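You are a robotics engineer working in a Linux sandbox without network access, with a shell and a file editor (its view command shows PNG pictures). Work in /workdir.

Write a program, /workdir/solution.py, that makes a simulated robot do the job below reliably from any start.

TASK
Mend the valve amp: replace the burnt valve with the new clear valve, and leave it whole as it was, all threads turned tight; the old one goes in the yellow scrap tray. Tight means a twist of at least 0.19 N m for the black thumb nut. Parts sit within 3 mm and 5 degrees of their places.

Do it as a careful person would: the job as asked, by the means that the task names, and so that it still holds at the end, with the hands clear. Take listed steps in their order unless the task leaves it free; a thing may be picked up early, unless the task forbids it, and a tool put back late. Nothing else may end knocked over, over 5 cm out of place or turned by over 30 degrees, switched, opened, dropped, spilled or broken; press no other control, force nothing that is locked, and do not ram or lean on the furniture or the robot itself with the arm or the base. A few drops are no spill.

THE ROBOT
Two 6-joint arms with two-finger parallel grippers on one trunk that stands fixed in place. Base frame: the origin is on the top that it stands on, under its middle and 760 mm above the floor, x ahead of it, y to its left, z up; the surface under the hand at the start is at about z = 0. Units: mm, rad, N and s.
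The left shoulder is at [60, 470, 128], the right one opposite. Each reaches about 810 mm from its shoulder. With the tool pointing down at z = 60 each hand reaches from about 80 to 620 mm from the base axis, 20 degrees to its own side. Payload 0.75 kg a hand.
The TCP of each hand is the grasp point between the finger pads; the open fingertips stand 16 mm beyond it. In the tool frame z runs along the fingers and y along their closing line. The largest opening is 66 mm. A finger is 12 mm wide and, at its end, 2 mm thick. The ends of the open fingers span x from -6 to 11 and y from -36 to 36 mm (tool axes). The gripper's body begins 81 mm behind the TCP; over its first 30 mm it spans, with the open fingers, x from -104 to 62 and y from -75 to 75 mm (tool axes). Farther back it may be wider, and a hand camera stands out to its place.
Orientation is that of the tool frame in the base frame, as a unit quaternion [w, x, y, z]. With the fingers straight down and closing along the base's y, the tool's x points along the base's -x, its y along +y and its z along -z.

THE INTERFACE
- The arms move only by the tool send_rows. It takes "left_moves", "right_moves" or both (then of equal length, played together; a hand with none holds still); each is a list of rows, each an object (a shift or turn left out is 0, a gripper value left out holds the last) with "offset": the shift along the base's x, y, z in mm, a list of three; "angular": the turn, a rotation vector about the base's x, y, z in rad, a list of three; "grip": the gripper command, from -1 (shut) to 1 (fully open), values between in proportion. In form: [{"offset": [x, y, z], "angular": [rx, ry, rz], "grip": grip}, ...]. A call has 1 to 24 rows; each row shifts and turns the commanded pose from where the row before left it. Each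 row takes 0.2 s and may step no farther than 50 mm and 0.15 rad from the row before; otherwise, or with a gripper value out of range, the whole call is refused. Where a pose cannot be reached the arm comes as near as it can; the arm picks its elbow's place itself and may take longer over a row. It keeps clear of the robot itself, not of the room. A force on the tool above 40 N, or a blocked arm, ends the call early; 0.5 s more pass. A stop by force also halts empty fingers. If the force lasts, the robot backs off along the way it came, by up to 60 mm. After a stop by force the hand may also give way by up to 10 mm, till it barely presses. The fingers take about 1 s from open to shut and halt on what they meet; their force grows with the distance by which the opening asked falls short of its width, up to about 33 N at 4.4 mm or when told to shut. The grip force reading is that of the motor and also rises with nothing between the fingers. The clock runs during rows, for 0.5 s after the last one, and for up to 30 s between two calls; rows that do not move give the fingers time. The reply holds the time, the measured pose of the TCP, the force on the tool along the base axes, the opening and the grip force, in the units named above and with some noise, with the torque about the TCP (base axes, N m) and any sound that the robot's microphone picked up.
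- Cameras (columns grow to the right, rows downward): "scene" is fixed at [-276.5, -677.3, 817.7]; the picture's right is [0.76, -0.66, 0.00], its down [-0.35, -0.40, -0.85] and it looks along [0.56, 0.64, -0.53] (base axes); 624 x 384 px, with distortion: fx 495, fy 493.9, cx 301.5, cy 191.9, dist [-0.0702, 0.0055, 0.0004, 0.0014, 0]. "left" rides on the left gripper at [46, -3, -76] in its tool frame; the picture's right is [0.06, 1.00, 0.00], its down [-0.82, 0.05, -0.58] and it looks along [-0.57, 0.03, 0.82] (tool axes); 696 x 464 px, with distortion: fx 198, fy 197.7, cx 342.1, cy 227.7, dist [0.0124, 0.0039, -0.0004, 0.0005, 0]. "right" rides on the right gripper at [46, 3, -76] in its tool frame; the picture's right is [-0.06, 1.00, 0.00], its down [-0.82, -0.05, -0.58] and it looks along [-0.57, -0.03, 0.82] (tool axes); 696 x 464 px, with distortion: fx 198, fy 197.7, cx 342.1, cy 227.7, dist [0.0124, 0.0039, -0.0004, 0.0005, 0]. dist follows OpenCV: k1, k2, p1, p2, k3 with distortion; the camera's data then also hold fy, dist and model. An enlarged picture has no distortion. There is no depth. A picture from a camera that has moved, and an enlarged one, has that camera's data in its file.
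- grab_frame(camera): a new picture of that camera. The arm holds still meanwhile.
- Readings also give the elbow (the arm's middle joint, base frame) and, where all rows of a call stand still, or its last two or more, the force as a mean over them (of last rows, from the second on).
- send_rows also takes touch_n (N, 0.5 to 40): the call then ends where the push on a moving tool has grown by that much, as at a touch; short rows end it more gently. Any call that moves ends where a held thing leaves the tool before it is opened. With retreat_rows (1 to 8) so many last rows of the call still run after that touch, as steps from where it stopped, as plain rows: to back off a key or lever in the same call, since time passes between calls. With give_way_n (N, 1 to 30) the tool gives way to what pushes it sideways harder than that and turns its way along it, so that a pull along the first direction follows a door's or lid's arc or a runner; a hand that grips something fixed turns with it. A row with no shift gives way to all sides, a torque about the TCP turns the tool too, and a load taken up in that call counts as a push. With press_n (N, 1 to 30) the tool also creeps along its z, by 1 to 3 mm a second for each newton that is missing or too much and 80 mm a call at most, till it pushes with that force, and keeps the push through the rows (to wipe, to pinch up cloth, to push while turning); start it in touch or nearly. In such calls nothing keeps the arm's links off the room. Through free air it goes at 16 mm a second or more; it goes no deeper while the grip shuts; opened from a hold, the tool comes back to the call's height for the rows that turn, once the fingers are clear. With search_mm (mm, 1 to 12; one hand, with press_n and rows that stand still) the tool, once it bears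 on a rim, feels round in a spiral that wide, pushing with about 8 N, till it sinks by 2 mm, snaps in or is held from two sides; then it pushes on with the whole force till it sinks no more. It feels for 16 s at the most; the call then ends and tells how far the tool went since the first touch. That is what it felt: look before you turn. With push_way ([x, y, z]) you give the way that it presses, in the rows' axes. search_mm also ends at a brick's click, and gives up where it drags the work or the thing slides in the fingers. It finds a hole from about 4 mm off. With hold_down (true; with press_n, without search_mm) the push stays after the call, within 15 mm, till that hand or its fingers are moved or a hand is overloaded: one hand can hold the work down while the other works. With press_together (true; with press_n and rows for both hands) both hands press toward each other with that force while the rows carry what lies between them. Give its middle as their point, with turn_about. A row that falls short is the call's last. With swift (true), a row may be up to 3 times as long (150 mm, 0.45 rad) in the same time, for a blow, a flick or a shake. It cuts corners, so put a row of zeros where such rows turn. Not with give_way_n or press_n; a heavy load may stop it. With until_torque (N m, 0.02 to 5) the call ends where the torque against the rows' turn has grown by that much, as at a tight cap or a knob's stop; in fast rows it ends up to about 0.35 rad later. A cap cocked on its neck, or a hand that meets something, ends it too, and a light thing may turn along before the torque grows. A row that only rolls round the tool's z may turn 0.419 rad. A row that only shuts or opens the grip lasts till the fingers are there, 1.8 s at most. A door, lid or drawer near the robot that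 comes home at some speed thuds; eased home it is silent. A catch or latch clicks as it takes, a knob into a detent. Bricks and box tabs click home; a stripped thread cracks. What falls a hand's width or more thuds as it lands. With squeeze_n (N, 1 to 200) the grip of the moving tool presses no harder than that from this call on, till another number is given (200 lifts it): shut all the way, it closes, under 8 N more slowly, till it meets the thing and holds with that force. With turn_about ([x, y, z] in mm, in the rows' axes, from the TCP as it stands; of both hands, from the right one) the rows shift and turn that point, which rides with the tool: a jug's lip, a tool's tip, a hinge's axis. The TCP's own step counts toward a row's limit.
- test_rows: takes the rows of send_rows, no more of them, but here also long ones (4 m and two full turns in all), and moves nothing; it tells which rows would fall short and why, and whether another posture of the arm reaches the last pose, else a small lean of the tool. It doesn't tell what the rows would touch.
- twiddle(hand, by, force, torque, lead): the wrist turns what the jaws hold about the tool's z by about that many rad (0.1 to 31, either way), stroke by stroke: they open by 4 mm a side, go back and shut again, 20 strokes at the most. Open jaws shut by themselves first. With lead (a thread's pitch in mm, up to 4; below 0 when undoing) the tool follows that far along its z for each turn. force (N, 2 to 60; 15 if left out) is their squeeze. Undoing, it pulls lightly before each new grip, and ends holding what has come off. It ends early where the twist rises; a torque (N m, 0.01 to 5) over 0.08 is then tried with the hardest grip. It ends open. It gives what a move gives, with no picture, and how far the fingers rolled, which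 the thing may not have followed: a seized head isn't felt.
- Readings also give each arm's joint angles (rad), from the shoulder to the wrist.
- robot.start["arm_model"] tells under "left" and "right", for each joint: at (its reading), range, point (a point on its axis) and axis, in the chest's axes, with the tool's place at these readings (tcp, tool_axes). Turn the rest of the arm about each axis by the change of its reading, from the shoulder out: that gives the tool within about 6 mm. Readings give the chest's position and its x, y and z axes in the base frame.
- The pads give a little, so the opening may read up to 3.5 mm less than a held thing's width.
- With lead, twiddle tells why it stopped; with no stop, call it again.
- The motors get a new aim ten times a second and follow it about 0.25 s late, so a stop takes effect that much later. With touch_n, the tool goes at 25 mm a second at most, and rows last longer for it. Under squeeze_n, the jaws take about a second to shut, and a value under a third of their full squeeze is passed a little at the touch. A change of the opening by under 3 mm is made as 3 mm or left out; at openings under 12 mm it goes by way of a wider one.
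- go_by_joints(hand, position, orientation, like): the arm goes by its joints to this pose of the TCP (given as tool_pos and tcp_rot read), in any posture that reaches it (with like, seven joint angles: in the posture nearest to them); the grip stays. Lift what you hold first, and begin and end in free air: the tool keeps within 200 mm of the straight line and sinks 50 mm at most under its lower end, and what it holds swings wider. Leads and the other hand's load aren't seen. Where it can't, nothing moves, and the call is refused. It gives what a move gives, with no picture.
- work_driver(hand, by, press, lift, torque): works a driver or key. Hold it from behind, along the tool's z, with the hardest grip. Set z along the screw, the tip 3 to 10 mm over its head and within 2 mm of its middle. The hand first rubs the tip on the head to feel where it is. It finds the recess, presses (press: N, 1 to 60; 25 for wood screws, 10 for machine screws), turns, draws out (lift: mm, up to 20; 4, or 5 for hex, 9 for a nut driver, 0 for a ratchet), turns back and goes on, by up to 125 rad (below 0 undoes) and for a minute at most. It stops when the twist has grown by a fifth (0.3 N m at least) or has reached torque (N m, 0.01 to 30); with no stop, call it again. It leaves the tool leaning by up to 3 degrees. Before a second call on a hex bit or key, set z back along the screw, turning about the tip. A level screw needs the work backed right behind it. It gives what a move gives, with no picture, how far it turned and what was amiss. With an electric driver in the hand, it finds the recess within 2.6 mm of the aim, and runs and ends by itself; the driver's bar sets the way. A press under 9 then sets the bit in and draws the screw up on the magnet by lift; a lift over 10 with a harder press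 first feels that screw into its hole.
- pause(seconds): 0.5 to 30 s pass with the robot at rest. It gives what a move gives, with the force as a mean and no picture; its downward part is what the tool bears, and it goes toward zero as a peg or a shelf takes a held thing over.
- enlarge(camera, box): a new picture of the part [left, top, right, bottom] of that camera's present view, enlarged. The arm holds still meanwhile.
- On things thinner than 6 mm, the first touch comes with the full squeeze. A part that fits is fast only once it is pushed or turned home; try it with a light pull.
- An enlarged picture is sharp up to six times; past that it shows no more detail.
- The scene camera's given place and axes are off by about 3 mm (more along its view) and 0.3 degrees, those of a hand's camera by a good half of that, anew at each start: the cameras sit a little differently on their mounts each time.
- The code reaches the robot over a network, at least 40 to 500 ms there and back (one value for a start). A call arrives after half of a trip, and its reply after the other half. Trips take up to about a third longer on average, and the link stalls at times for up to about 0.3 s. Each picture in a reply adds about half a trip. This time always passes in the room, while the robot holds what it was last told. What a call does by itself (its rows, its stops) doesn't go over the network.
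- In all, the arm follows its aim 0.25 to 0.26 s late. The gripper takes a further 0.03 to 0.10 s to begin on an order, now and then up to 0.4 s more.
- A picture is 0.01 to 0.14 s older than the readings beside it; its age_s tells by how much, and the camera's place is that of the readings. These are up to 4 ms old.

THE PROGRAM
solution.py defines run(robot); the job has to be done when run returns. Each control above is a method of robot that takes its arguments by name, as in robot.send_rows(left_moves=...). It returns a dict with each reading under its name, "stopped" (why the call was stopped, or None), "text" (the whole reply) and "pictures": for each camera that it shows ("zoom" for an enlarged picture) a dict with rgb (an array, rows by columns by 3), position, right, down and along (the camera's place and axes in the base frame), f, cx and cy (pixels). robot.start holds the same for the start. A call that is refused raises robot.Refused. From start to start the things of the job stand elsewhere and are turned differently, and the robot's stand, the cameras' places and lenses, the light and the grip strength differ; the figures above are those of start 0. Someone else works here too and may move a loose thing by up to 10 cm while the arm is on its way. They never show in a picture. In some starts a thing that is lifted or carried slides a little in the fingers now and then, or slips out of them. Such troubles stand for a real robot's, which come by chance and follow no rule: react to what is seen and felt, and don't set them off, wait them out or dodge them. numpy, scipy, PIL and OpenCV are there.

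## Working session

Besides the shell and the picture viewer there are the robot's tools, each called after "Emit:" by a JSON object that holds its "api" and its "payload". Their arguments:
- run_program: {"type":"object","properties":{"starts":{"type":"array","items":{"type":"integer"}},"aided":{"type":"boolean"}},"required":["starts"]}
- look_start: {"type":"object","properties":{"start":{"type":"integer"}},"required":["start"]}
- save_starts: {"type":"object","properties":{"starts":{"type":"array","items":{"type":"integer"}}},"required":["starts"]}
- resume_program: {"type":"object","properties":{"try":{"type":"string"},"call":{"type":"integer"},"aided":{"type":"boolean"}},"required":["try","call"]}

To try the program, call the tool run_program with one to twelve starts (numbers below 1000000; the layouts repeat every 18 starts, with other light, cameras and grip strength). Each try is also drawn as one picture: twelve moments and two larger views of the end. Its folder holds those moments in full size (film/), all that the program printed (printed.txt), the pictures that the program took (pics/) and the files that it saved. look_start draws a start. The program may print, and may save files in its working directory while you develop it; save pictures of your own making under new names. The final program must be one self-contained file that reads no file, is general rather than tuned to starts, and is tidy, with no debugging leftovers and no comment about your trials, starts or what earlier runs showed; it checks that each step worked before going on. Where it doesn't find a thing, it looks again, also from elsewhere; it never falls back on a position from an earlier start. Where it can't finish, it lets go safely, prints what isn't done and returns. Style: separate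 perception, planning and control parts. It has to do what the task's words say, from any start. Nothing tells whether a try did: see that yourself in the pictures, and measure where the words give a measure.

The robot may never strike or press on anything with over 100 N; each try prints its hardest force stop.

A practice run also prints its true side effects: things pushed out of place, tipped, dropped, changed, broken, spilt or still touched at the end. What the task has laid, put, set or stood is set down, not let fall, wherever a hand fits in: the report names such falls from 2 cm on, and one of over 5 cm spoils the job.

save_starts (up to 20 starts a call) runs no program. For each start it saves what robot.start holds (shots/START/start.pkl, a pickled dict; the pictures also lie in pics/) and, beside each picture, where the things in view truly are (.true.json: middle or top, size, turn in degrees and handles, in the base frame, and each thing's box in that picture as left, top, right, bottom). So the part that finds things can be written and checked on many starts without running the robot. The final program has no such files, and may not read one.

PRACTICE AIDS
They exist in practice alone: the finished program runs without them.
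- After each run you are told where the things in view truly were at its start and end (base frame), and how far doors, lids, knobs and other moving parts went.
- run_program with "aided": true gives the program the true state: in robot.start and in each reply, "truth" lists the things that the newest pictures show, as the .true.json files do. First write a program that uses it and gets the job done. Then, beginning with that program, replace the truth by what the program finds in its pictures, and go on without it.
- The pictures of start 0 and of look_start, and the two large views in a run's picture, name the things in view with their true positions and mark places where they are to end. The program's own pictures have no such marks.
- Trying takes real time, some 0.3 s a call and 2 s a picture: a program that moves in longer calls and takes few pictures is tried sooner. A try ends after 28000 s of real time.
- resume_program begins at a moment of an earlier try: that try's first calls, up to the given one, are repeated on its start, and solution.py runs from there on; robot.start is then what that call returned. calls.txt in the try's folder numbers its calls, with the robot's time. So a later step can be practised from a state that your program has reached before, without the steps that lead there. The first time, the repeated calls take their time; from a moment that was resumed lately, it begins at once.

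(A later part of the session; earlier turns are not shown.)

```bash
cd /workdir && wc -l src/* dev/* && cat src/p1_geometry.py
```

```text
   168 src/p1_geometry.py
   100 src/p2_parts.py
   330 src/p3_perception.py
   168 src/p3_search.py
   173 src/p4_planning.py
   157 src/p5_control.py
   777 dev/S.py
     0 dev/ba.json
    72 dev/ba.py
    63 dev/dbg.py
    12 dev/e1.py
    27 dev/e2.py
    12 dev/e3.py
    43 dev/e4.py
   114 dev/fit0.py
    51 dev/geo.py
     3 dev/lg.sh
    43 dev/lib0.py
    12 dev/mk.sh
    10 dev/mont.py
    11 dev/t1.py
     7 dev/t10.py
    14 dev/t11.py
    17 dev/t12.py
    21 dev/t2.py
    29 dev/t3.py
    13 dev/t4.py
    13 dev/t5.py
    12 dev/t6.py
     6 dev/t7.py
    13 dev/t8.py
    19 dev/t9.py
    59 dev/x0.py
    16 dev/x1.py
    15 dev/x10.py
    20 dev/x2.py
     7 dev/x3.py
    28 dev/x4.py
    29 dev/x5.py
    22 dev/x6.py
    16 dev/x7.py
    22 dev/x8.py
    20 dev/x9.py
  2764 total
"""Mend the valve amp: guard off, burnt valve to the scrap tray, new valve in, guard and nuts back.

Units are mm, rad, N and s. Poses are 4 x 4 matrices, twists are (shift, turn) six-vectors.
"""
import cv2
import numpy as np
from numpy.linalg import norm
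from scipy.ndimage import gaussian_filter1d
from scipy.spatial import ConvexHull, cKDTree
from scipy.spatial.transform import Rotation

DEG = np.pi / 180
UP = np.array([0.0, 0.0, 1.0])


class Trouble(Exception):
    """A step did not work."""


class Dropped(Trouble):
    """The part in the hand has left it."""


# ======================================================================================
# Geometry
# ======================================================================================

def rot(vector):
    return cv2.Rodrigues(np.array(vector, float))[0]


def rotvec(matrix):
    return Rotation.from_matrix(matrix).as_rotvec()


def frame(rotation=None, origin=(0, 0, 0)):
    pose = np.eye(4)
    pose[:3, 3] = origin
    if rotation is not None:
        pose[:3, :3] = rotation
    return pose


def quaternion_frame(quaternion, origin):
    return frame(Rotation.from_quat(np.roll(quaternion, -1)).as_matrix(), origin)


def quaternion_of(pose):
    return np.roll(Rotation.from_matrix(pose[:3, :3]).as_quat(), 1)


def axes_frame(axes, origin):
    return frame(Rotation.from_matrix(np.array(axes, float).T).as_matrix(), origin)


def shift(x=0.0, y=0.0, z=0.0):
    return frame(None, (x, y, z))


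def upright(origin, yaw=0.0):
    return frame(rot((0, 0, yaw)), origin)


def small(twist):
    return frame(rot(twist[3:]), twist[:3])


def inverse(pose):
    return frame(pose[:3, :3].T, -pose[:3, :3].T @ pose[:3, 3])


def apply(pose, points):
    return np.asarray(points, float) @ pose[:3, :3].T + pose[:3, 3]


def gap(start, goal):
    """The shift and turn, in base axes, that lead from one pose to another."""
    return np.r_[goal[:3, 3] - start[:3, 3], rotvec(goal[:3, :3] @ start[:3, :3].T)]


def moved(pose, twist):
    return frame(rot(twist[3:]) @ pose[:3, :3], pose[:3, 3] + twist[:3])


def twist_map(pose):
    """Maps a twist in a frame's own axes to the same motion about the base's origin."""
    result = np.zeros((6, 6))
    result[:3, :3] = result[3:, 3:] = pose[:3, :3]
    result[:3, 3:] = np.cross(pose[:3, 3], pose[:3, :3].T).T
    return result


def yaw_of(pose):
    """The heading that lies square to the frame's y axis."""
    return np.arctan2(-pose[0, 1], pose[1, 1])


def tilt_of(pose):
    return np.arccos(min(abs(pose[2, 2]), 1.0))


def raised(pose, height):
    return shift(z=height) @ pose


def heading_way(yaw):
    return np.array([np.cos(yaw), np.sin(yaw), 0.0])


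def spread(sideways, height, tilt=0.0, yaw=0.0):
    """The standard deviations of a pose, given in mm and degrees."""
    return np.array([sideways, sideways, height, tilt * DEG, tilt * DEG, yaw * DEG])


def wrap(angle, period=2 * np.pi):
    return (angle + period / 2) % period - period / 2


def pointing_down(point, yaw, lean=0.0):
    """A tool pose with the camera behind the fingers, which lean forward along the heading."""
    return frame(rot((0, 0, yaw)) @ rot((0, np.pi - lean, 0)), point)


class Chain:
    """The kinematics of one arm, from the robot's own description of it."""

    def __init__(self, start, side):
        model = start["arm_model"][side]
        chest = axes_frame(start["chest axes"], start["chest position"])
        self.live = [i for i, axis in enumerate(model["axis"]) if norm(axis) > 0.5]
        self.zero = np.array(model["at"])[self.live]
        self.limits = np.array(model["range"])[self.live]
        self.points = apply(chest, np.array(model["point"])[self.live])
        axes = np.array(model["axis"])[self.live] @ chest[:3, :3].T
        self.axes = axes / norm(axes, axis=1, keepdims=True)
        self.tool = chest @ axes_frame(model["tool_axes"], model["tcp"])
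        self.shoulder = self.points[1]

    def forward(self, joints):
        """The tool's pose, and each joint's twist about the base's origin as a column."""
        pose, axes, points = np.eye(4), [], []
        for axis, point, angle in zip(self.axes, self.points, joints - self.zero):
            axes.append(pose[:3, :3] @ axis)
            points.append(apply(pose, point))
            turn = rot(axis * angle)
            pose = pose @ frame(turn, point - turn @ point)
        return pose @ self.tool, np.hstack([np.cross(points, axes), axes]).T

    def solve(self, goal, joints):
        """The joint angles next to the given ones that reach the goal, or None."""
        for _ in range(25):
            pose, twists = self.forward(joints)
            error = gap(pose, goal)
            if norm(error[:3]) < 0.01 and norm(error[3:]) < 5e-5:
                return joints
            twists[:3] += np.cross(twists[3:].T, pose[:3, 3]).T
            step = np.linalg.lstsq(twists, error, rcond=None)[0]
            joints = joints + step * min(1.0, 0.4 / norm(step))
        return None

    def torques(self, joints, force):
        """The joint torques (N m) with which the tool exerts this force."""
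        pose, twists = self.forward(joints)
        return (twists[:3].T + np.cross(twists[3:].T, pose[:3, 3])) @ force / 1000

    def allows(self, joints, margin=0.05):
        return joints is not None and bool(np.all((joints > self.limits[:, 0] + margin)
                                                  & (joints < self.limits[:, 1] - margin)))
```

```bash
cd /workdir && cat src/p2_parts.py
```

```text
# ======================================================================================
# The parts: their shapes, each in its own frame with z up
# ======================================================================================

class Solid:
    """A convex piece of a part, or a flat marking on it.

    The cue says how its outline stands out in a picture (None: it only hides other things);
    clear is how far from that outline, in mm, no other edge can be taken for it.
    """

    def __init__(self, points, cue=None, clear=0.0):
        self.points, self.cue, self.clear = np.array(points, float), cue, clear
        self.planes, self.skin = None, self.points
        if np.ptp(self.points[:, 2]) > 0:
            hull = ConvexHull(self.points)
            self.planes = np.unique(hull.equations.round(5), axis=0)
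            steps = np.ceil(np.ptp(self.points, axis=0).max() / 5)
            mixes = [(a, b, steps - a - b) for a in np.arange(steps + 1) for b in np.arange(steps + 1 - a)]
            skin = (np.array(mixes) / steps @ self.points[hull.simplices]).reshape(-1, 3)
            self.skin = skin[np.unique(np.round(skin / 5), axis=0, return_index=True)[1]]


def box(half_x, half_y, heights, at=(0, 0), radius=0.0):
    """The corners of a box whose upright edges may be rounded."""
    angles = np.radians([a + b for a in (0, 90, 180, 270) for b in (1, 30, 60, 89)])
    ways = np.column_stack([np.cos(angles), np.sin(angles)])
    rim = at + np.sign(ways) * (half_x - radius, half_y - radius) + radius * ways
    return [(x, y, z) for x, y in np.unique(rim, axis=0) for z in heights]


def soft_box(half_x, half_y, heights, at, radius):
    """The corners of a box whose upright and upper edges are rounded."""
    points = box(half_x, half_y, heights[:1], at, radius)
    for angle in np.radians([0, 30, 60, 90]):
        inset = radius * (1 - np.cos(angle))
        points += box(half_x - inset, half_y - inset, [heights[1] - radius * (1 - np.sin(angle))], at, radius - inset)
    return points


def lathe(profile, at=(0, 0)):
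    angles = np.arange(32) * np.pi / 16
    return [(at[0] + r * np.cos(a), at[1] + r * np.sin(a), z) for r, z in profile for a in angles]


def cylinder(radius, heights, at=(0, 0)):
    return lathe([(radius, z) for z in heights], at)


MAT_HALF = (95.4, 295.1)
MAT_HEIGHT = 11.0
BLOCK_AT = (-44.8, -185.0)
BLOCK_HEIGHT = 14.1
CHASSIS_HALF = (69.95, 114.75)
CHASSIS_HEIGHT = 50.3
STUDS = ((-25.0, -92.0), (-25.0, 92.0))
STUD_HEIGHT = 153.0
SOCKETS = ((-25.0, -36.0), (-25.0, 36.0))
SOCKET_HEIGHT = 62.5
GUARD_AT = (-25.0, 0.0)
GUARD_HALF = (23.9, 105.85)
GUARD_HEIGHT = 141.0
GUARD_PLATE = 2.2
GUARD_DEPTH = 13.0
NUT_RADIUS = 12.25
NUT_HEIGHT = 12.0
THREAD_LENGTH = 6.0
THREAD_PITCH = 1.0
VALVE_RADIUS = 15.8
GLASS_RADIUS = 14.45
VALVE_HEIGHT = 68.0
PIN_LENGTH = 11.0
CONTACT_LENGTH = 6.0
TRAY_HALF = (49.0, 53.2)
TRAY_FLOOR = 4.0
TRAY_HEIGHT = 22.0

BOARD = [Solid(box(*MAT_HALF, [0]), "blue", 60),
         Solid(box(23.9, 23.9, [0, BLOCK_HEIGHT], BLOCK_AT), "warm", 15)]
AMP = [Solid(soft_box(*CHASSIS_HALF, [7.7, CHASSIS_HEIGHT], (0, 0), 3), "red", 60),
       Solid(box(7, 100, [14, 34], (-77, 0))),
       *(Solid(box(20.5, 31.6, [CHASSIS_HEIGHT, 95.1], (43, y), 1), "dark", 4) for y in (-55, 55)),
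       *(Solid(soft_box(25, 21.7, [CHASSIS_HEIGHT, 101], (43, y), 6)) for y in (-55, 55)),
       *(Solid(cylinder(17.1, [CHASSIS_HEIGHT, SOCKET_HEIGHT], at)) for at in SOCKETS),
       *(Solid(cylinder(17.1, [SOCKET_HEIGHT], at), "light", 4) for at in SOCKETS),
       *(Solid(cylinder(4.6, [SOCKET_HEIGHT], at), "dark", 2.5) for at in SOCKETS),
       *(Solid(cylinder(5.4, [CHASSIS_HEIGHT, GUARD_HEIGHT - 3], at), "any", 3) for at in STUDS),
       *(Solid(cylinder(3, [GUARD_HEIGHT - 3, STUD_HEIGHT - 1.5], at)) for at in STUDS),
       *(Solid(cylinder(2.05, [STUD_HEIGHT], at), "light", 1.5) for at in STUDS)]
GUARD = [Solid(box(*GUARD_HALF, [-GUARD_PLATE, 0]), "any", 8),
         Solid(box(GUARD_HALF[0], 80, [-GUARD_DEPTH, -GUARD_PLATE])),
         *(Solid(box(15.92, 1.94, [0], (0, 9 * i)), "dark", 2.5) for i in range(-7, 8))]
NUT = [Solid(cylinder(NUT_RADIUS, [0, NUT_HEIGHT]), "any", 6),
       Solid(cylinder(NUT_RADIUS, [NUT_HEIGHT]), "any", 3),
       Solid(cylinder(3.2, [NUT_HEIGHT]), "dark", 3)]
VALVE = [Solid(cylinder(VALVE_RADIUS, [0, 17.4]), "dark", 4),
         Solid(lathe([(GLASS_RADIUS, 17.4), (GLASS_RADIUS, 56), (12.5, 63), (3, VALVE_HEIGHT)]), "any", 4)]
TRAY = [Solid(box(*TRAY_HALF, [1, 19.3], radius=4), "yellow", 40)]
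```

```bash
cd /workdir && cat src/p3_perception.py
```

```text
# ======================================================================================
# Perception
# ======================================================================================

def brightness(rgb):
    return rgb.sum(-1) + 45.0


CUES = {
    "blue": lambda c: 3 * (c[..., 2] - c[..., 0]) / brightness(c),
    "warm": lambda c: 3 * (c[..., 0] - c[..., 2]) / brightness(c),
    "red": lambda c: 3 * (c[..., 0] - (c[..., 1] + c[..., 2]) / 2) / brightness(c),
    "yellow": lambda c: 3 * (c[..., 1] - c[..., 2]) / brightness(c),
    "light": lambda c: np.log(brightness(c)),
    "dark": lambda c: -np.log(brightness(c)),
}


HUES = {"red": (0, 13, 0.4, 0.1), "yellow": (51, 11, 0.33, 0.3), "blue": (210, 30, 0.2, 0.08)}


class Picture:
    """One picture with its lens. Points are given in the camera's own frame."""

    def __init__(self, data):
        self.rgb = np.asarray(data["rgb"], np.float32)
        self.size = np.array(self.rgb.shape[1::-1])
        self.focal = np.array([data["f"], data.get("fy", data["f"])])
        self.centre = np.array([data["cx"], data["cy"]])
        self.dist = np.array(data.get("dist", np.zeros(5)), float)
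        self.pose = axes_frame([data["right"], data["down"], data["along"]], data["position"])
        self.lens = np.eye(4)

    def project(self, points):
        depth = np.maximum(points[..., 2], 1.0)
        x, y = points[..., 0] / depth, points[..., 1] / depth
        k1, k2, p1, p2, k3 = self.dist
        r2 = np.minimum(x * x + y * y, 6.0)
        gain = 1 + r2 * (k1 + r2 * (k2 + r2 * k3))
        bent = np.stack([x * gain + 2 * p1 * x * y + p2 * (r2 + 2 * x * x),
                         y * gain + 2 * p2 * x * y + p1 * (r2 + 2 * y * y)], -1)
        return bent * self.focal + self.centre

    def shows(self, points, border=4):
        pixels = self.project(points)
        inside = np.all((pixels > border) & (pixels < self.size - 1 - border), axis=-1)
        return inside & (points[..., 2] > 15)

    def colours(self, pixels):
        pixels = pixels.astype(np.float32)
        return cv2.remap(self.rgb, pixels[..., 0], pixels[..., 1], cv2.INTER_LINEAR,
                         borderMode=cv2.BORDER_REPLICATE)

    def mask(self, colour):
        """Where the picture has this colour: by hue and its width, least saturation and value."""
        hue, saturation, value = cv2.split(cv2.cvtColor(cv2.GaussianBlur(self.rgb, (0, 0), 0.8) / 255,
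                                                        cv2.COLOR_RGB2HSV))
        centre, width, least_saturation, least_value = HUES[colour]
        return (abs(wrap(hue - centre, 360)) < width) & (saturation > least_saturation) & (value > least_value)

    def find_edges(self, pixels, normals, cue, reach):
        """Searches along each outward normal; gives the way to the best edge, and its strength."""
        steps = np.arange(-reach - 4, reach + 4.01, 0.5)
        lines = pixels[:, None] + steps[:, None] * normals[:, None]
        along = normals[:, None, ::-1] * (-1, 1)
        profile = sum(self.colours(lines + k * along) for k in (-1, 0, 1)) / 3
        change = 2 * gaussian_filter1d(profile, 1.5, axis=1, order=1)
        if cue == "any":
            strength = 1.7 * norm(change, axis=2) / gaussian_filter1d(brightness(profile), 3, axis=1)
        else:
            strength = -2 * gaussian_filter1d(CUES[cue](profile), 2, axis=1, order=1)
        rows = np.arange(len(pixels))
        best = 8 + np.argmax((strength * np.exp(-0.35 * (steps / reach) ** 2))[:, 8:-8], axis=1)
        slope = np.einsum("nsc,nc->ns", change, profile[rows, best + 4] - profile[rows, best - 4])
        near = best[:, None] + np.arange(-3, 4)
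        peak = near[rows, np.argmax(slope[rows[:, None], near], axis=1)]
        before, at, after = (slope[rows, peak + k] for k in (-1, 0, 1))
        fraction = np.clip(0.5 * (before - after) / np.minimum(before - 2 * at + after, -1e-6), -1, 1)
        return steps[peak] + 0.5 * fraction, strength[rows, best]


class Body:
    """A rigid thing whose pose is estimated, relative to the thing that carries it."""

    def __init__(self, name, solids, slot):
        self.name, self.solids, self.slot = name, solids, slot
        self.parent, self.seat, self.located = None, np.eye(4), False


class World:
    """One Kalman filter over the arm's reading errors, the camera's mount and all parts' poses."""

    JOINT_ERROR = np.array([1.5, 1.5, 1.5, 2.5, 2.5, 3.0]) * DEG
    HAND_ERROR = np.array([0.7, 0.7, 0.7, 0.4 * DEG, 0.4 * DEG, 0.4 * DEG])
    MOUNT_ERROR = np.array([1.2, 1.2, 1.2, 0.2 * DEG, 0.2 * DEG, 0.2 * DEG])

    def __init__(self, chain, mount):
        self.chain, self.joints, self.opening = chain, chain.zero, 66.0
        self.roll = mount[0, 0]
        self.state, self.cov = np.zeros(6), np.diag(self.JOINT_ERROR ** 2)
        self.bodies = []
        self.hand, self.camera = self.add("hand", []), self.add("camera", [])
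        self.put(self.hand, None, np.eye(4), self.HAND_ERROR)
        self.put(self.camera, self.hand, mount, self.MOUNT_ERROR)

    def add(self, name, solids):
        body = Body(name, solids, slice(len(self.state), len(self.state) + 6))
        self.state, self.cov = np.pad(self.state, (0, 6)), np.pad(self.cov, (0, 6))
        self.bodies.append(body)
        return body

    @property
    def parts(self):
        return [body for body in self.bodies if body.solids and body.located]

    def put(self, body, parent, seat, doubt):
        """Starts a body's estimate anew, at this pose on this parent."""
        body.parent, body.seat, body.located = parent, seat, True
        self.state[body.slot] = self.cov[body.slot] = self.cov[:, body.slot] = 0
        self.loosen(body, doubt)

    def hand_over(self, body, parent, doubt):
        self.put(body, parent, self.pose(body, parent), doubt)

    def loosen(self, body, doubt):
        self.cov[body.slot, body.slot] += np.diag(np.square(doubt))

    def follow(self, joints, opening):
        """Takes new joint readings; what was known of the hand's local error fades as it moves."""
        kept, slot = np.exp(-norm(joints - self.joints) / 0.3), self.hand.slot
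        self.joints, self.opening = joints, opening
        self.state[slot] *= kept
        self.cov[slot] *= kept
        self.cov[:, slot] *= kept
        self.loosen(self.hand, self.HAND_ERROR * np.sqrt(1 - kept ** 2))

    def layout(self, state):
        """Each body's pose, and how it moves with the state."""
        result = {None: (np.eye(4), np.zeros((6, len(state))))}

        def place(body):
            if body not in result:
                base, sway = place(body.parent)
                sway = sway.copy()
                if body is self.hand:
                    base, sway[:, :6] = self.chain.forward(self.joints + state[:6])
                pose = base @ body.seat @ small(state[body.slot])
                sway[:, body.slot] = twist_map(frame((base @ body.seat)[:3, :3], pose[:3, 3]))
                result[body] = pose, sway
            return result[body]

        for body in self.bodies:
            place(body)
        return result

    def pose(self, body, on=None):
        layout = self.layout(self.state)
        return inverse(layout[on][0]) @ layout[body][0]

    def joints_for(self, pose, near):
        """The joint readings at which the hand truly has this pose, or None."""
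        offsets = self.state[:6]
        joints = self.chain.solve(pose @ inverse(small(self.state[self.hand.slot])), near + offsets)
        return None if joints is None else joints - offsets

    def behind_fingers(self, points):
        """Which points (camera frame) lie behind the fingers, at their present opening."""
        x, y = np.moveaxis(points[..., :2] / np.maximum(points[..., 2:], 1.0), -1, 0)
        across, down = abs(x + self.roll * y), y - self.roll * x + 0.228
        tip = self.opening * 0.0052
        return (down > -0.04 + 0.08 * (across - tip)) & (across > tip * (1 + 1.08 * np.maximum(down, 0)) - 0.035)


class Edges:
    """Points on a solid's outline (in its body's frame), and where the picture shows them."""

    def __init__(self, body, solid, points, pixels, normals, found):
        self.body, self.solid, self.points = body, solid, points
        self.pixels, self.normals, self.found = pixels, normals, found


class Fit:
    """Brings the outlines of the parts onto the edges in a picture of the hand's camera."""

    SPACING = 6.0

    def __init__(self, world, picture):
        self.world, self.picture = world, picture
        self.state, self.cov, self.edges = world.state, world.cov, []

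    def outline(self, solid, to_view):
        """Evenly spread points of a solid's silhouette, with their pixels and outward normals."""
        corners = apply(to_view, solid.points)
        if corners[:, 2].max() < 15:
            return None
        eye = inverse(to_view)[:3, 3]
        towards = solid.points - eye
        if solid.planes is None:
            if eye[2] < solid.points[0, 2] + 1:
                return None
            axis = np.array([0, 0, -1.0])
        else:
            axis = -solid.planes[np.argmax(solid.planes @ np.r_[eye, 1]), :3]
        if (towards @ axis).min() < 1:
            return None
        side = np.cross(axis, np.eye(3)[np.argmin(abs(axis))])
        flat = towards @ np.column_stack([side, np.cross(axis, side)]) / (towards @ axis)[:, None]
        ring = solid.points[ConvexHull(flat).vertices]
        ring = np.vstack([ring, ring[:1]])
        run = np.r_[0, np.cumsum(norm(np.diff(ring, axis=0), axis=1))]
        depth = max(norm(towards, axis=1).min(), 60.0)
        count = int(np.clip(run[-1] * self.picture.focal[0] / depth / self.SPACING, 12, 260))
        at = (np.arange(count) + 0.5) * run[-1] / count
        points, ahead, behind = (np.column_stack([np.interp(at + d, run, c, period=run[-1]) for c in ring.T])
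                                 for d in (0, 0.4 * run[-1] / count, -0.4 * run[-1] / count))
        straight = norm(ahead - behind, axis=1) > 0.77 * run[-1] / count
        keep = straight & self.picture.shows(apply(to_view, points))
        pixels, ahead, behind = (self.picture.project(apply(to_view, p[keep])) for p in (points, ahead, behind))
        normals = (ahead - behind)[:, ::-1] * (1, -1)
        return points[keep], pixels, normals / (norm(normals, axis=1, keepdims=True) + 1e-9)

    def hidden(self, points, layout, own=None, margin=0.0):
        """Which of these points (base frame) the fingers or other solids hide from the camera."""
        camera = layout[self.world.camera][0]
        result = self.world.behind_fingers(apply(inverse(camera), points))
        for body in self.world.parts:
            to_body = inverse(layout[body][0])
            eye, ends = apply(to_body, camera[:3, 3]), apply(to_body, points)
            length = norm(ends - eye, axis=1)
            for solid in body.solids:
                if solid is own or solid.planes is None:
                    continue
                height = solid.planes @ np.r_[eye, 1] - margin
                rate = (ends - eye) @ solid.planes[:, :3].T
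                cross = -height / np.where(abs(rate) < 1e-9, 1e-9, rate)
                enters = np.where(rate < 0, cross, 0).max(1)
                leaves = np.where(rate >= 0, cross, np.inf).min(1)
                result |= (enters < leaves) & (enters < 1 - (1.5 + 2 * margin) / length)
        return result

    def match(self, reach):
        """Looks for the edges of all solids that can't be mistaken within this reach (pixels)."""
        layout = self.world.layout(self.state)
        to_camera = inverse(layout[self.world.camera][0] @ self.picture.lens)
        self.edges, drawn = [], []
        for body in self.world.parts:
            to_view = to_camera @ layout[body][0]
            for solid in body.solids:
                depth = norm(apply(to_view, solid.points.mean(0)))
                if solid.cue and reach <= max(2.5, solid.clear * self.picture.focal[0] / depth):
                    outline = self.outline(solid, to_view)
                    if outline and len(outline[0]):
                        drawn.append((body, solid, *outline))
        if not drawn:
            return
        everything = np.vstack([apply(layout[body][0], points) for body, _, points, _, _ in drawn])
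        seen = np.split(~self.hidden(everything, layout), np.cumsum([len(d[2]) for d in drawn])[:-1])
        for (body, solid, points, pixels, normals), keep in zip(drawn, seen):
            if keep.any():
                way, strength = self.picture.find_edges(pixels[keep], normals[keep], solid.cue, reach)
                self.edges.append(Edges(body, solid, points[keep], pixels[keep] + way[:, None] * normals[keep],
                                        normals[keep], strength > 0.04))

    def misfit(self, edges, layout):
        """The misfit in pixels, its change with the state, and the misfit that is to be expected."""
        (pose, sway), (camera, camera_sway) = layout[edges.body], layout[self.world.camera]
        camera = camera @ self.picture.lens
        points = apply(pose, edges.points)
        seen = apply(inverse(camera), points)
        error = np.sum((self.picture.project(seen) - edges.pixels) * edges.normals, axis=1)
        scale = self.picture.focal[0] / seen[:, 2:]
        pull = scale * np.column_stack([edges.normals, -np.sum(edges.normals * seen[:, :2], axis=1) / seen[:, 2]])
        pull = pull @ camera[:3, :3].T
        slope = np.hstack([pull, np.cross(points, pull)]) @ (sway - camera_sway)
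        return error, slope, np.hypot(0.35, 0.15 * norm(pull, axis=1))

    def solve(self, reach):
        prior, cov = self.world.state, self.world.cov
        for _ in range(4 if self.edges else 0):
            layout = self.world.layout(self.state)
            error, slope, noise = map(np.concatenate, zip(*(self.misfit(e, layout) for e in self.edges)))
            noise = np.maximum(noise, reach / 8)
            weight = np.concatenate([e.found for e in self.edges]) / (1 + (error / noise) ** 2) / (3 * noise) ** 2
            information = slope.T @ (slope * weight[:, None])
            self.cov = np.linalg.solve(np.eye(len(prior)) + cov @ information, cov)
            self.state = prior + self.cov @ (slope.T @ (weight * (slope @ (self.state - prior) - error)))

    def doubt(self):
        """The angle by which the least certain part may lie off its expected place in the view."""
        layout, angles = self.world.layout(self.state), [1.2 * DEG]
        camera, camera_sway = layout[self.world.camera]
        for body in self.world.parts:
            pose, sway = layout[body]
            sway, way = sway - camera_sway, pose[:3, 3] - camera[:3, 3]
            sway = np.cross((sway[:3] + np.cross(sway[3:].T, pose[:3, 3]).T).T, way / (way @ way))
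            angles.append(2 * np.sqrt(np.trace(sway.T @ self.cov @ sway)))
        return min(max(angles), 6 * DEG)

    def track(self):
        """Fits from coarse to fine."""
        reach = self.doubt() * self.picture.focal[0]
        while True:
            self.match(max(round(reach), 2))
            self.solve(reach)
            if reach < 1.5:
                return self
            reach *= 0.55

    def agreement(self, *bodies):
        """How many outline points of these bodies are in view, and the share that lies on edges."""
        layout, good = self.world.layout(self.state), [np.zeros(0)]
        for edges in self.edges:
            if edges.body in bodies:
                error, _, noise = self.misfit(edges, layout)
                good.append(edges.found & (abs(error) < 2 * noise))
        good = np.concatenate(good)
        return len(good), good.sum() / max(len(good), 1)

    def shows(self, body, share=0.55):
        count, good = self.agreement(body)
        return count >= 12 and good >= share

    def score(self, *bodies):
        count, good = self.agreement(*bodies)
        return count * (good - 0.4)

    def accept(self):
        self.world.state, self.world.cov = self.state.copy(), (self.cov + self.cov.T) / 2
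```

```bash
cd /workdir && cat src/p3_search.py
```

```text
class Plan:
    """A level slice of the room around a point, as one picture shows it."""

    def __init__(self, picture, camera, centre, reach, cell, blocked=None):
        steps = np.arange(-reach, reach + 0.1, cell)
        self.cell, self.points = cell, centre + np.stack(np.meshgrid(steps, steps, [0.0]), -1)[:, :, 0]
        seen = apply(inverse(camera @ picture.lens), self.points)
        self.pixels = picture.project(seen).astype(np.float32)
        self.valid = picture.shows(seen, 0)
        if blocked:
            self.valid &= ~blocked(self.points.reshape(-1, 3)).reshape(self.valid.shape)

    def of(self, image):
        values = cv2.remap(image.astype(np.float32), self.pixels[..., 0], self.pixels[..., 1], cv2.INTER_LINEAR)
        return values * self.valid

    def within(self, pose, half):
        return np.all(abs(apply(inverse(pose), self.points)[..., :2]) < half, axis=-1)

    def find(self, values, half, band, count=1):
        """The best places for a rectangle (or a disc, given one radius) high in value, with a low band round it."""
        size = int((norm(half) + band) / self.cell)
        grid = np.stack(np.meshgrid(*[np.arange(-size, size + 1) * self.cell] * 2), -1)
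        yaws = np.arange(0, np.pi, 3 * DEG) if len(half) == 2 else [0.0]
        scores = []
        for yaw in yaws:
            local = abs(grid @ rot((0, 0, yaw))[:2, :2]) if len(half) == 2 else norm(grid, axis=-1, keepdims=True)
            outside = (local - half).max(-1)
            kernel = ((outside < 0) * 2.0 - (outside < band)) / (outside < 0).sum()
            scores.append(cv2.filter2D(values.astype(np.float32), -1, kernel, borderType=cv2.BORDER_CONSTANT))
        turns, best = np.argmax(scores, axis=0), np.max(scores, axis=0)
        places = []
        for _ in range(count):
            at = np.unravel_index(np.argmax(best), best.shape)
            places.append((float(best[at]), upright(self.points[at], yaws[turns[at]])))
            best[norm(self.points - self.points[at], axis=-1) < min(half)] = -np.inf
        return places


def find_mat(picture, camera, blocked=None):
    """The pose of the blue mat, up to a half turn, or None."""
    plan = Plan(picture, camera, (300, 0, MAT_HEIGHT), 750, 6, blocked)
    blue = plan.of(picture.mask("blue"))
    score, pose = plan.find(blue, MAT_HALF, 60)[0]
    return pose if score > 0.08 else None


class Bench(World):
    """The world of this job: a board with the amp, a spare valve and the scrap tray on it."""

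    def __init__(self, chain, mount):
        super().__init__(chain, mount)
        self.board, self.amp = self.add("board", BOARD), self.add("amp", AMP)
        self.guard, self.tray = self.add("guard", GUARD), self.add("tray", TRAY)
        self.nuts = [self.add("thumb nut", NUT) for _ in STUDS]
        self.valves = [self.add("fitted valve", VALVE) for _ in SOCKETS]
        self.spare = self.add("new valve", VALVE)

    def plan(self, picture, centre, reach, cell, behind_parts=False):
        layout = self.layout(self.state)
        camera = layout[self.camera][0]

        def blocked(points):
            if behind_parts:
                return Fit(self, picture).hidden(points, layout, margin=2.0)
            return self.behind_fingers(apply(inverse(camera), points))

        return Plan(picture, camera, centre, reach, cell, blocked)

    def update(self, picture):
        """Follows all located parts in a new picture."""
        for body in self.parts:
            if body.parent is self.hand:
                self.loosen(body, spread(0.5, 0.5, 1.0, 0.5 * (body is self.guard)))
            elif body in (self.board, self.amp, self.tray):
                self.loosen(body, spread(0.15, 0, 0, 0.03))
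        fit = Fit(self, picture).track()
        fit.accept()
        return fit

    def choose(self, picture, guesses, judged):
        """Tries each guess, a list of arguments for put, and keeps the one that fits the picture best."""
        before, trials = (self.state.copy(), self.cov.copy()), []
        for guess in guesses:
            self.state, self.cov = before[0].copy(), before[1].copy()
            for placing in guess:
                self.put(*placing)
            fit = Fit(self, picture).track()
            trials.append((fit.score(*judged), fit, guess))
        _, fit, guess = max(trials, key=lambda trial: trial[0])
        self.state, self.cov = before
        for placing in guess:
            self.put(*placing)
        return fit

    def find_amp(self, picture, mat):
        """The pose of the red chassis on or at this mat, up to a half turn, or None."""
        plan = self.plan(picture, mat[:3, 3] + CHASSIS_HEIGHT * UP, 420, 3)
        red = plan.of(picture.mask("red")) * plan.within(mat, np.add(MAT_HALF, 30))
        score, pose = plan.find(red, CHASSIS_HALF, 25)[0]
        return raised(pose, -CHASSIS_HEIGHT) if score > 0.08 else None

    def discover(self, picture):
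        """Locates the board and the whole amp in a view from above. True if they are seen beyond doubt."""
        camera = self.pose(self.camera)
        mat = find_mat(picture, camera, lambda points: self.behind_fingers(apply(inverse(camera), points)))
        amp = None if mat is None else self.find_amp(picture, mat)
        if amp is None:
            return False
        fitted = [(self.guard, self.amp, shift(*GUARD_AT, GUARD_HEIGHT), spread(0.5, 0.05, 0.05, 0.25)),
                  (self.spare, self.board, shift(*BLOCK_AT, BLOCK_HEIGHT), spread(0.5, 0.1))]
        fitted += [(nut, self.amp, shift(*at, GUARD_HEIGHT), spread(0.1, 0.1)) for nut, at in zip(self.nuts, STUDS)]
        fitted += [(valve, self.amp, shift(*at, SOCKET_HEIGHT), spread(0.1, 0.2, 0.3))
                   for valve, at in zip(self.valves, SOCKETS)]
        turns = [upright((0, 0, 0), yaw) for yaw in (0, np.pi)]
        guesses = [[(self.board, None, mat @ first, spread(30, 2, 0.1, 4)),
                    (self.amp, self.board, inverse(mat @ first) @ amp @ second, spread(12, 0.1, 0.03, 3)), *fitted]
                   for first in turns for second in turns]
        fit = self.choose(picture, guesses, [self.board, self.amp, self.guard, self.spare])
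        if not (fit.shows(self.board, 0.65) and fit.shows(self.amp) and fit.shows(self.guard, 0.65)):
            for body in self.parts:
                body.located = False
            return False
        fit.accept()
        return True

    def find_tray(self, picture):
        self.tray.located = False
        board = self.pose(self.board)
        plan = self.plan(picture, board[:3, 3] + 15 * UP, 480, 4)
        yellow = plan.of(picture.mask("yellow")) * plan.within(board, np.add(MAT_HALF, 130))
        score, pose = plan.find(yellow, TRAY_HALF, 20)[0]
        if score < 0.3:
            return False
        seat = inverse(board) @ raised(pose, -15)
        guesses = [[(self.tray, self.board, seat @ upright((0, 0, level), yaw), spread(5, 0.3, 0.1, 4))]
                   for yaw in (0, np.pi / 2) for level in self.levels(seat)]
        return self.confirm(self.tray, self.choose(picture, guesses, [self.tray]), 0.5)

    def levels(self, seat):
        """The heights over the mat at which a thing may rest, at this place of the board."""
        return [0.0] if np.all(abs(seat[:2, 3]) < MAT_HALF) else [0.0, -MAT_HEIGHT]

    def confirm(self, body, fit, share):
        body.located = fit.shows(body, share)
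        if body.located:
            fit.accept()
        return body.located

    def gloss(self, picture, valve):
        """How strongly the top of a valve mirrors the room: a good valve's does, a burnt one's is dull."""
        pose = inverse(self.pose(self.camera) @ picture.lens) @ self.pose(valve)
        dome = lathe([(radius, VALVE_HEIGHT - 0.03 * radius ** 2) for radius in np.arange(3, 12.1, 0.5)])
        points = apply(pose, dome).reshape(-1, 32, 3)
        if not picture.shows(points).all():
            return None
        light = CUES["light"](picture.colours(picture.project(points)))
        return float(np.mean(abs(light[2:] - light[:-2])) + np.mean(abs(light - np.roll(light, 1, axis=1))))

    def filling(self, picture):
        """The share of the tray's floor that something covers, or None if too little of it is seen."""
        tray = self.pose(self.tray)
        plan = self.plan(picture, tray[:3, 3] + (TRAY_FLOOR + 10) * UP, 70, 2)
        floor = plan.within(tray, np.subtract(TRAY_HALF, 10))
        seen = floor & plan.valid
        return None if seen.sum() < 0.7 * floor.sum() else float(1 - plan.of(picture.mask("yellow"))[seen].mean())
```

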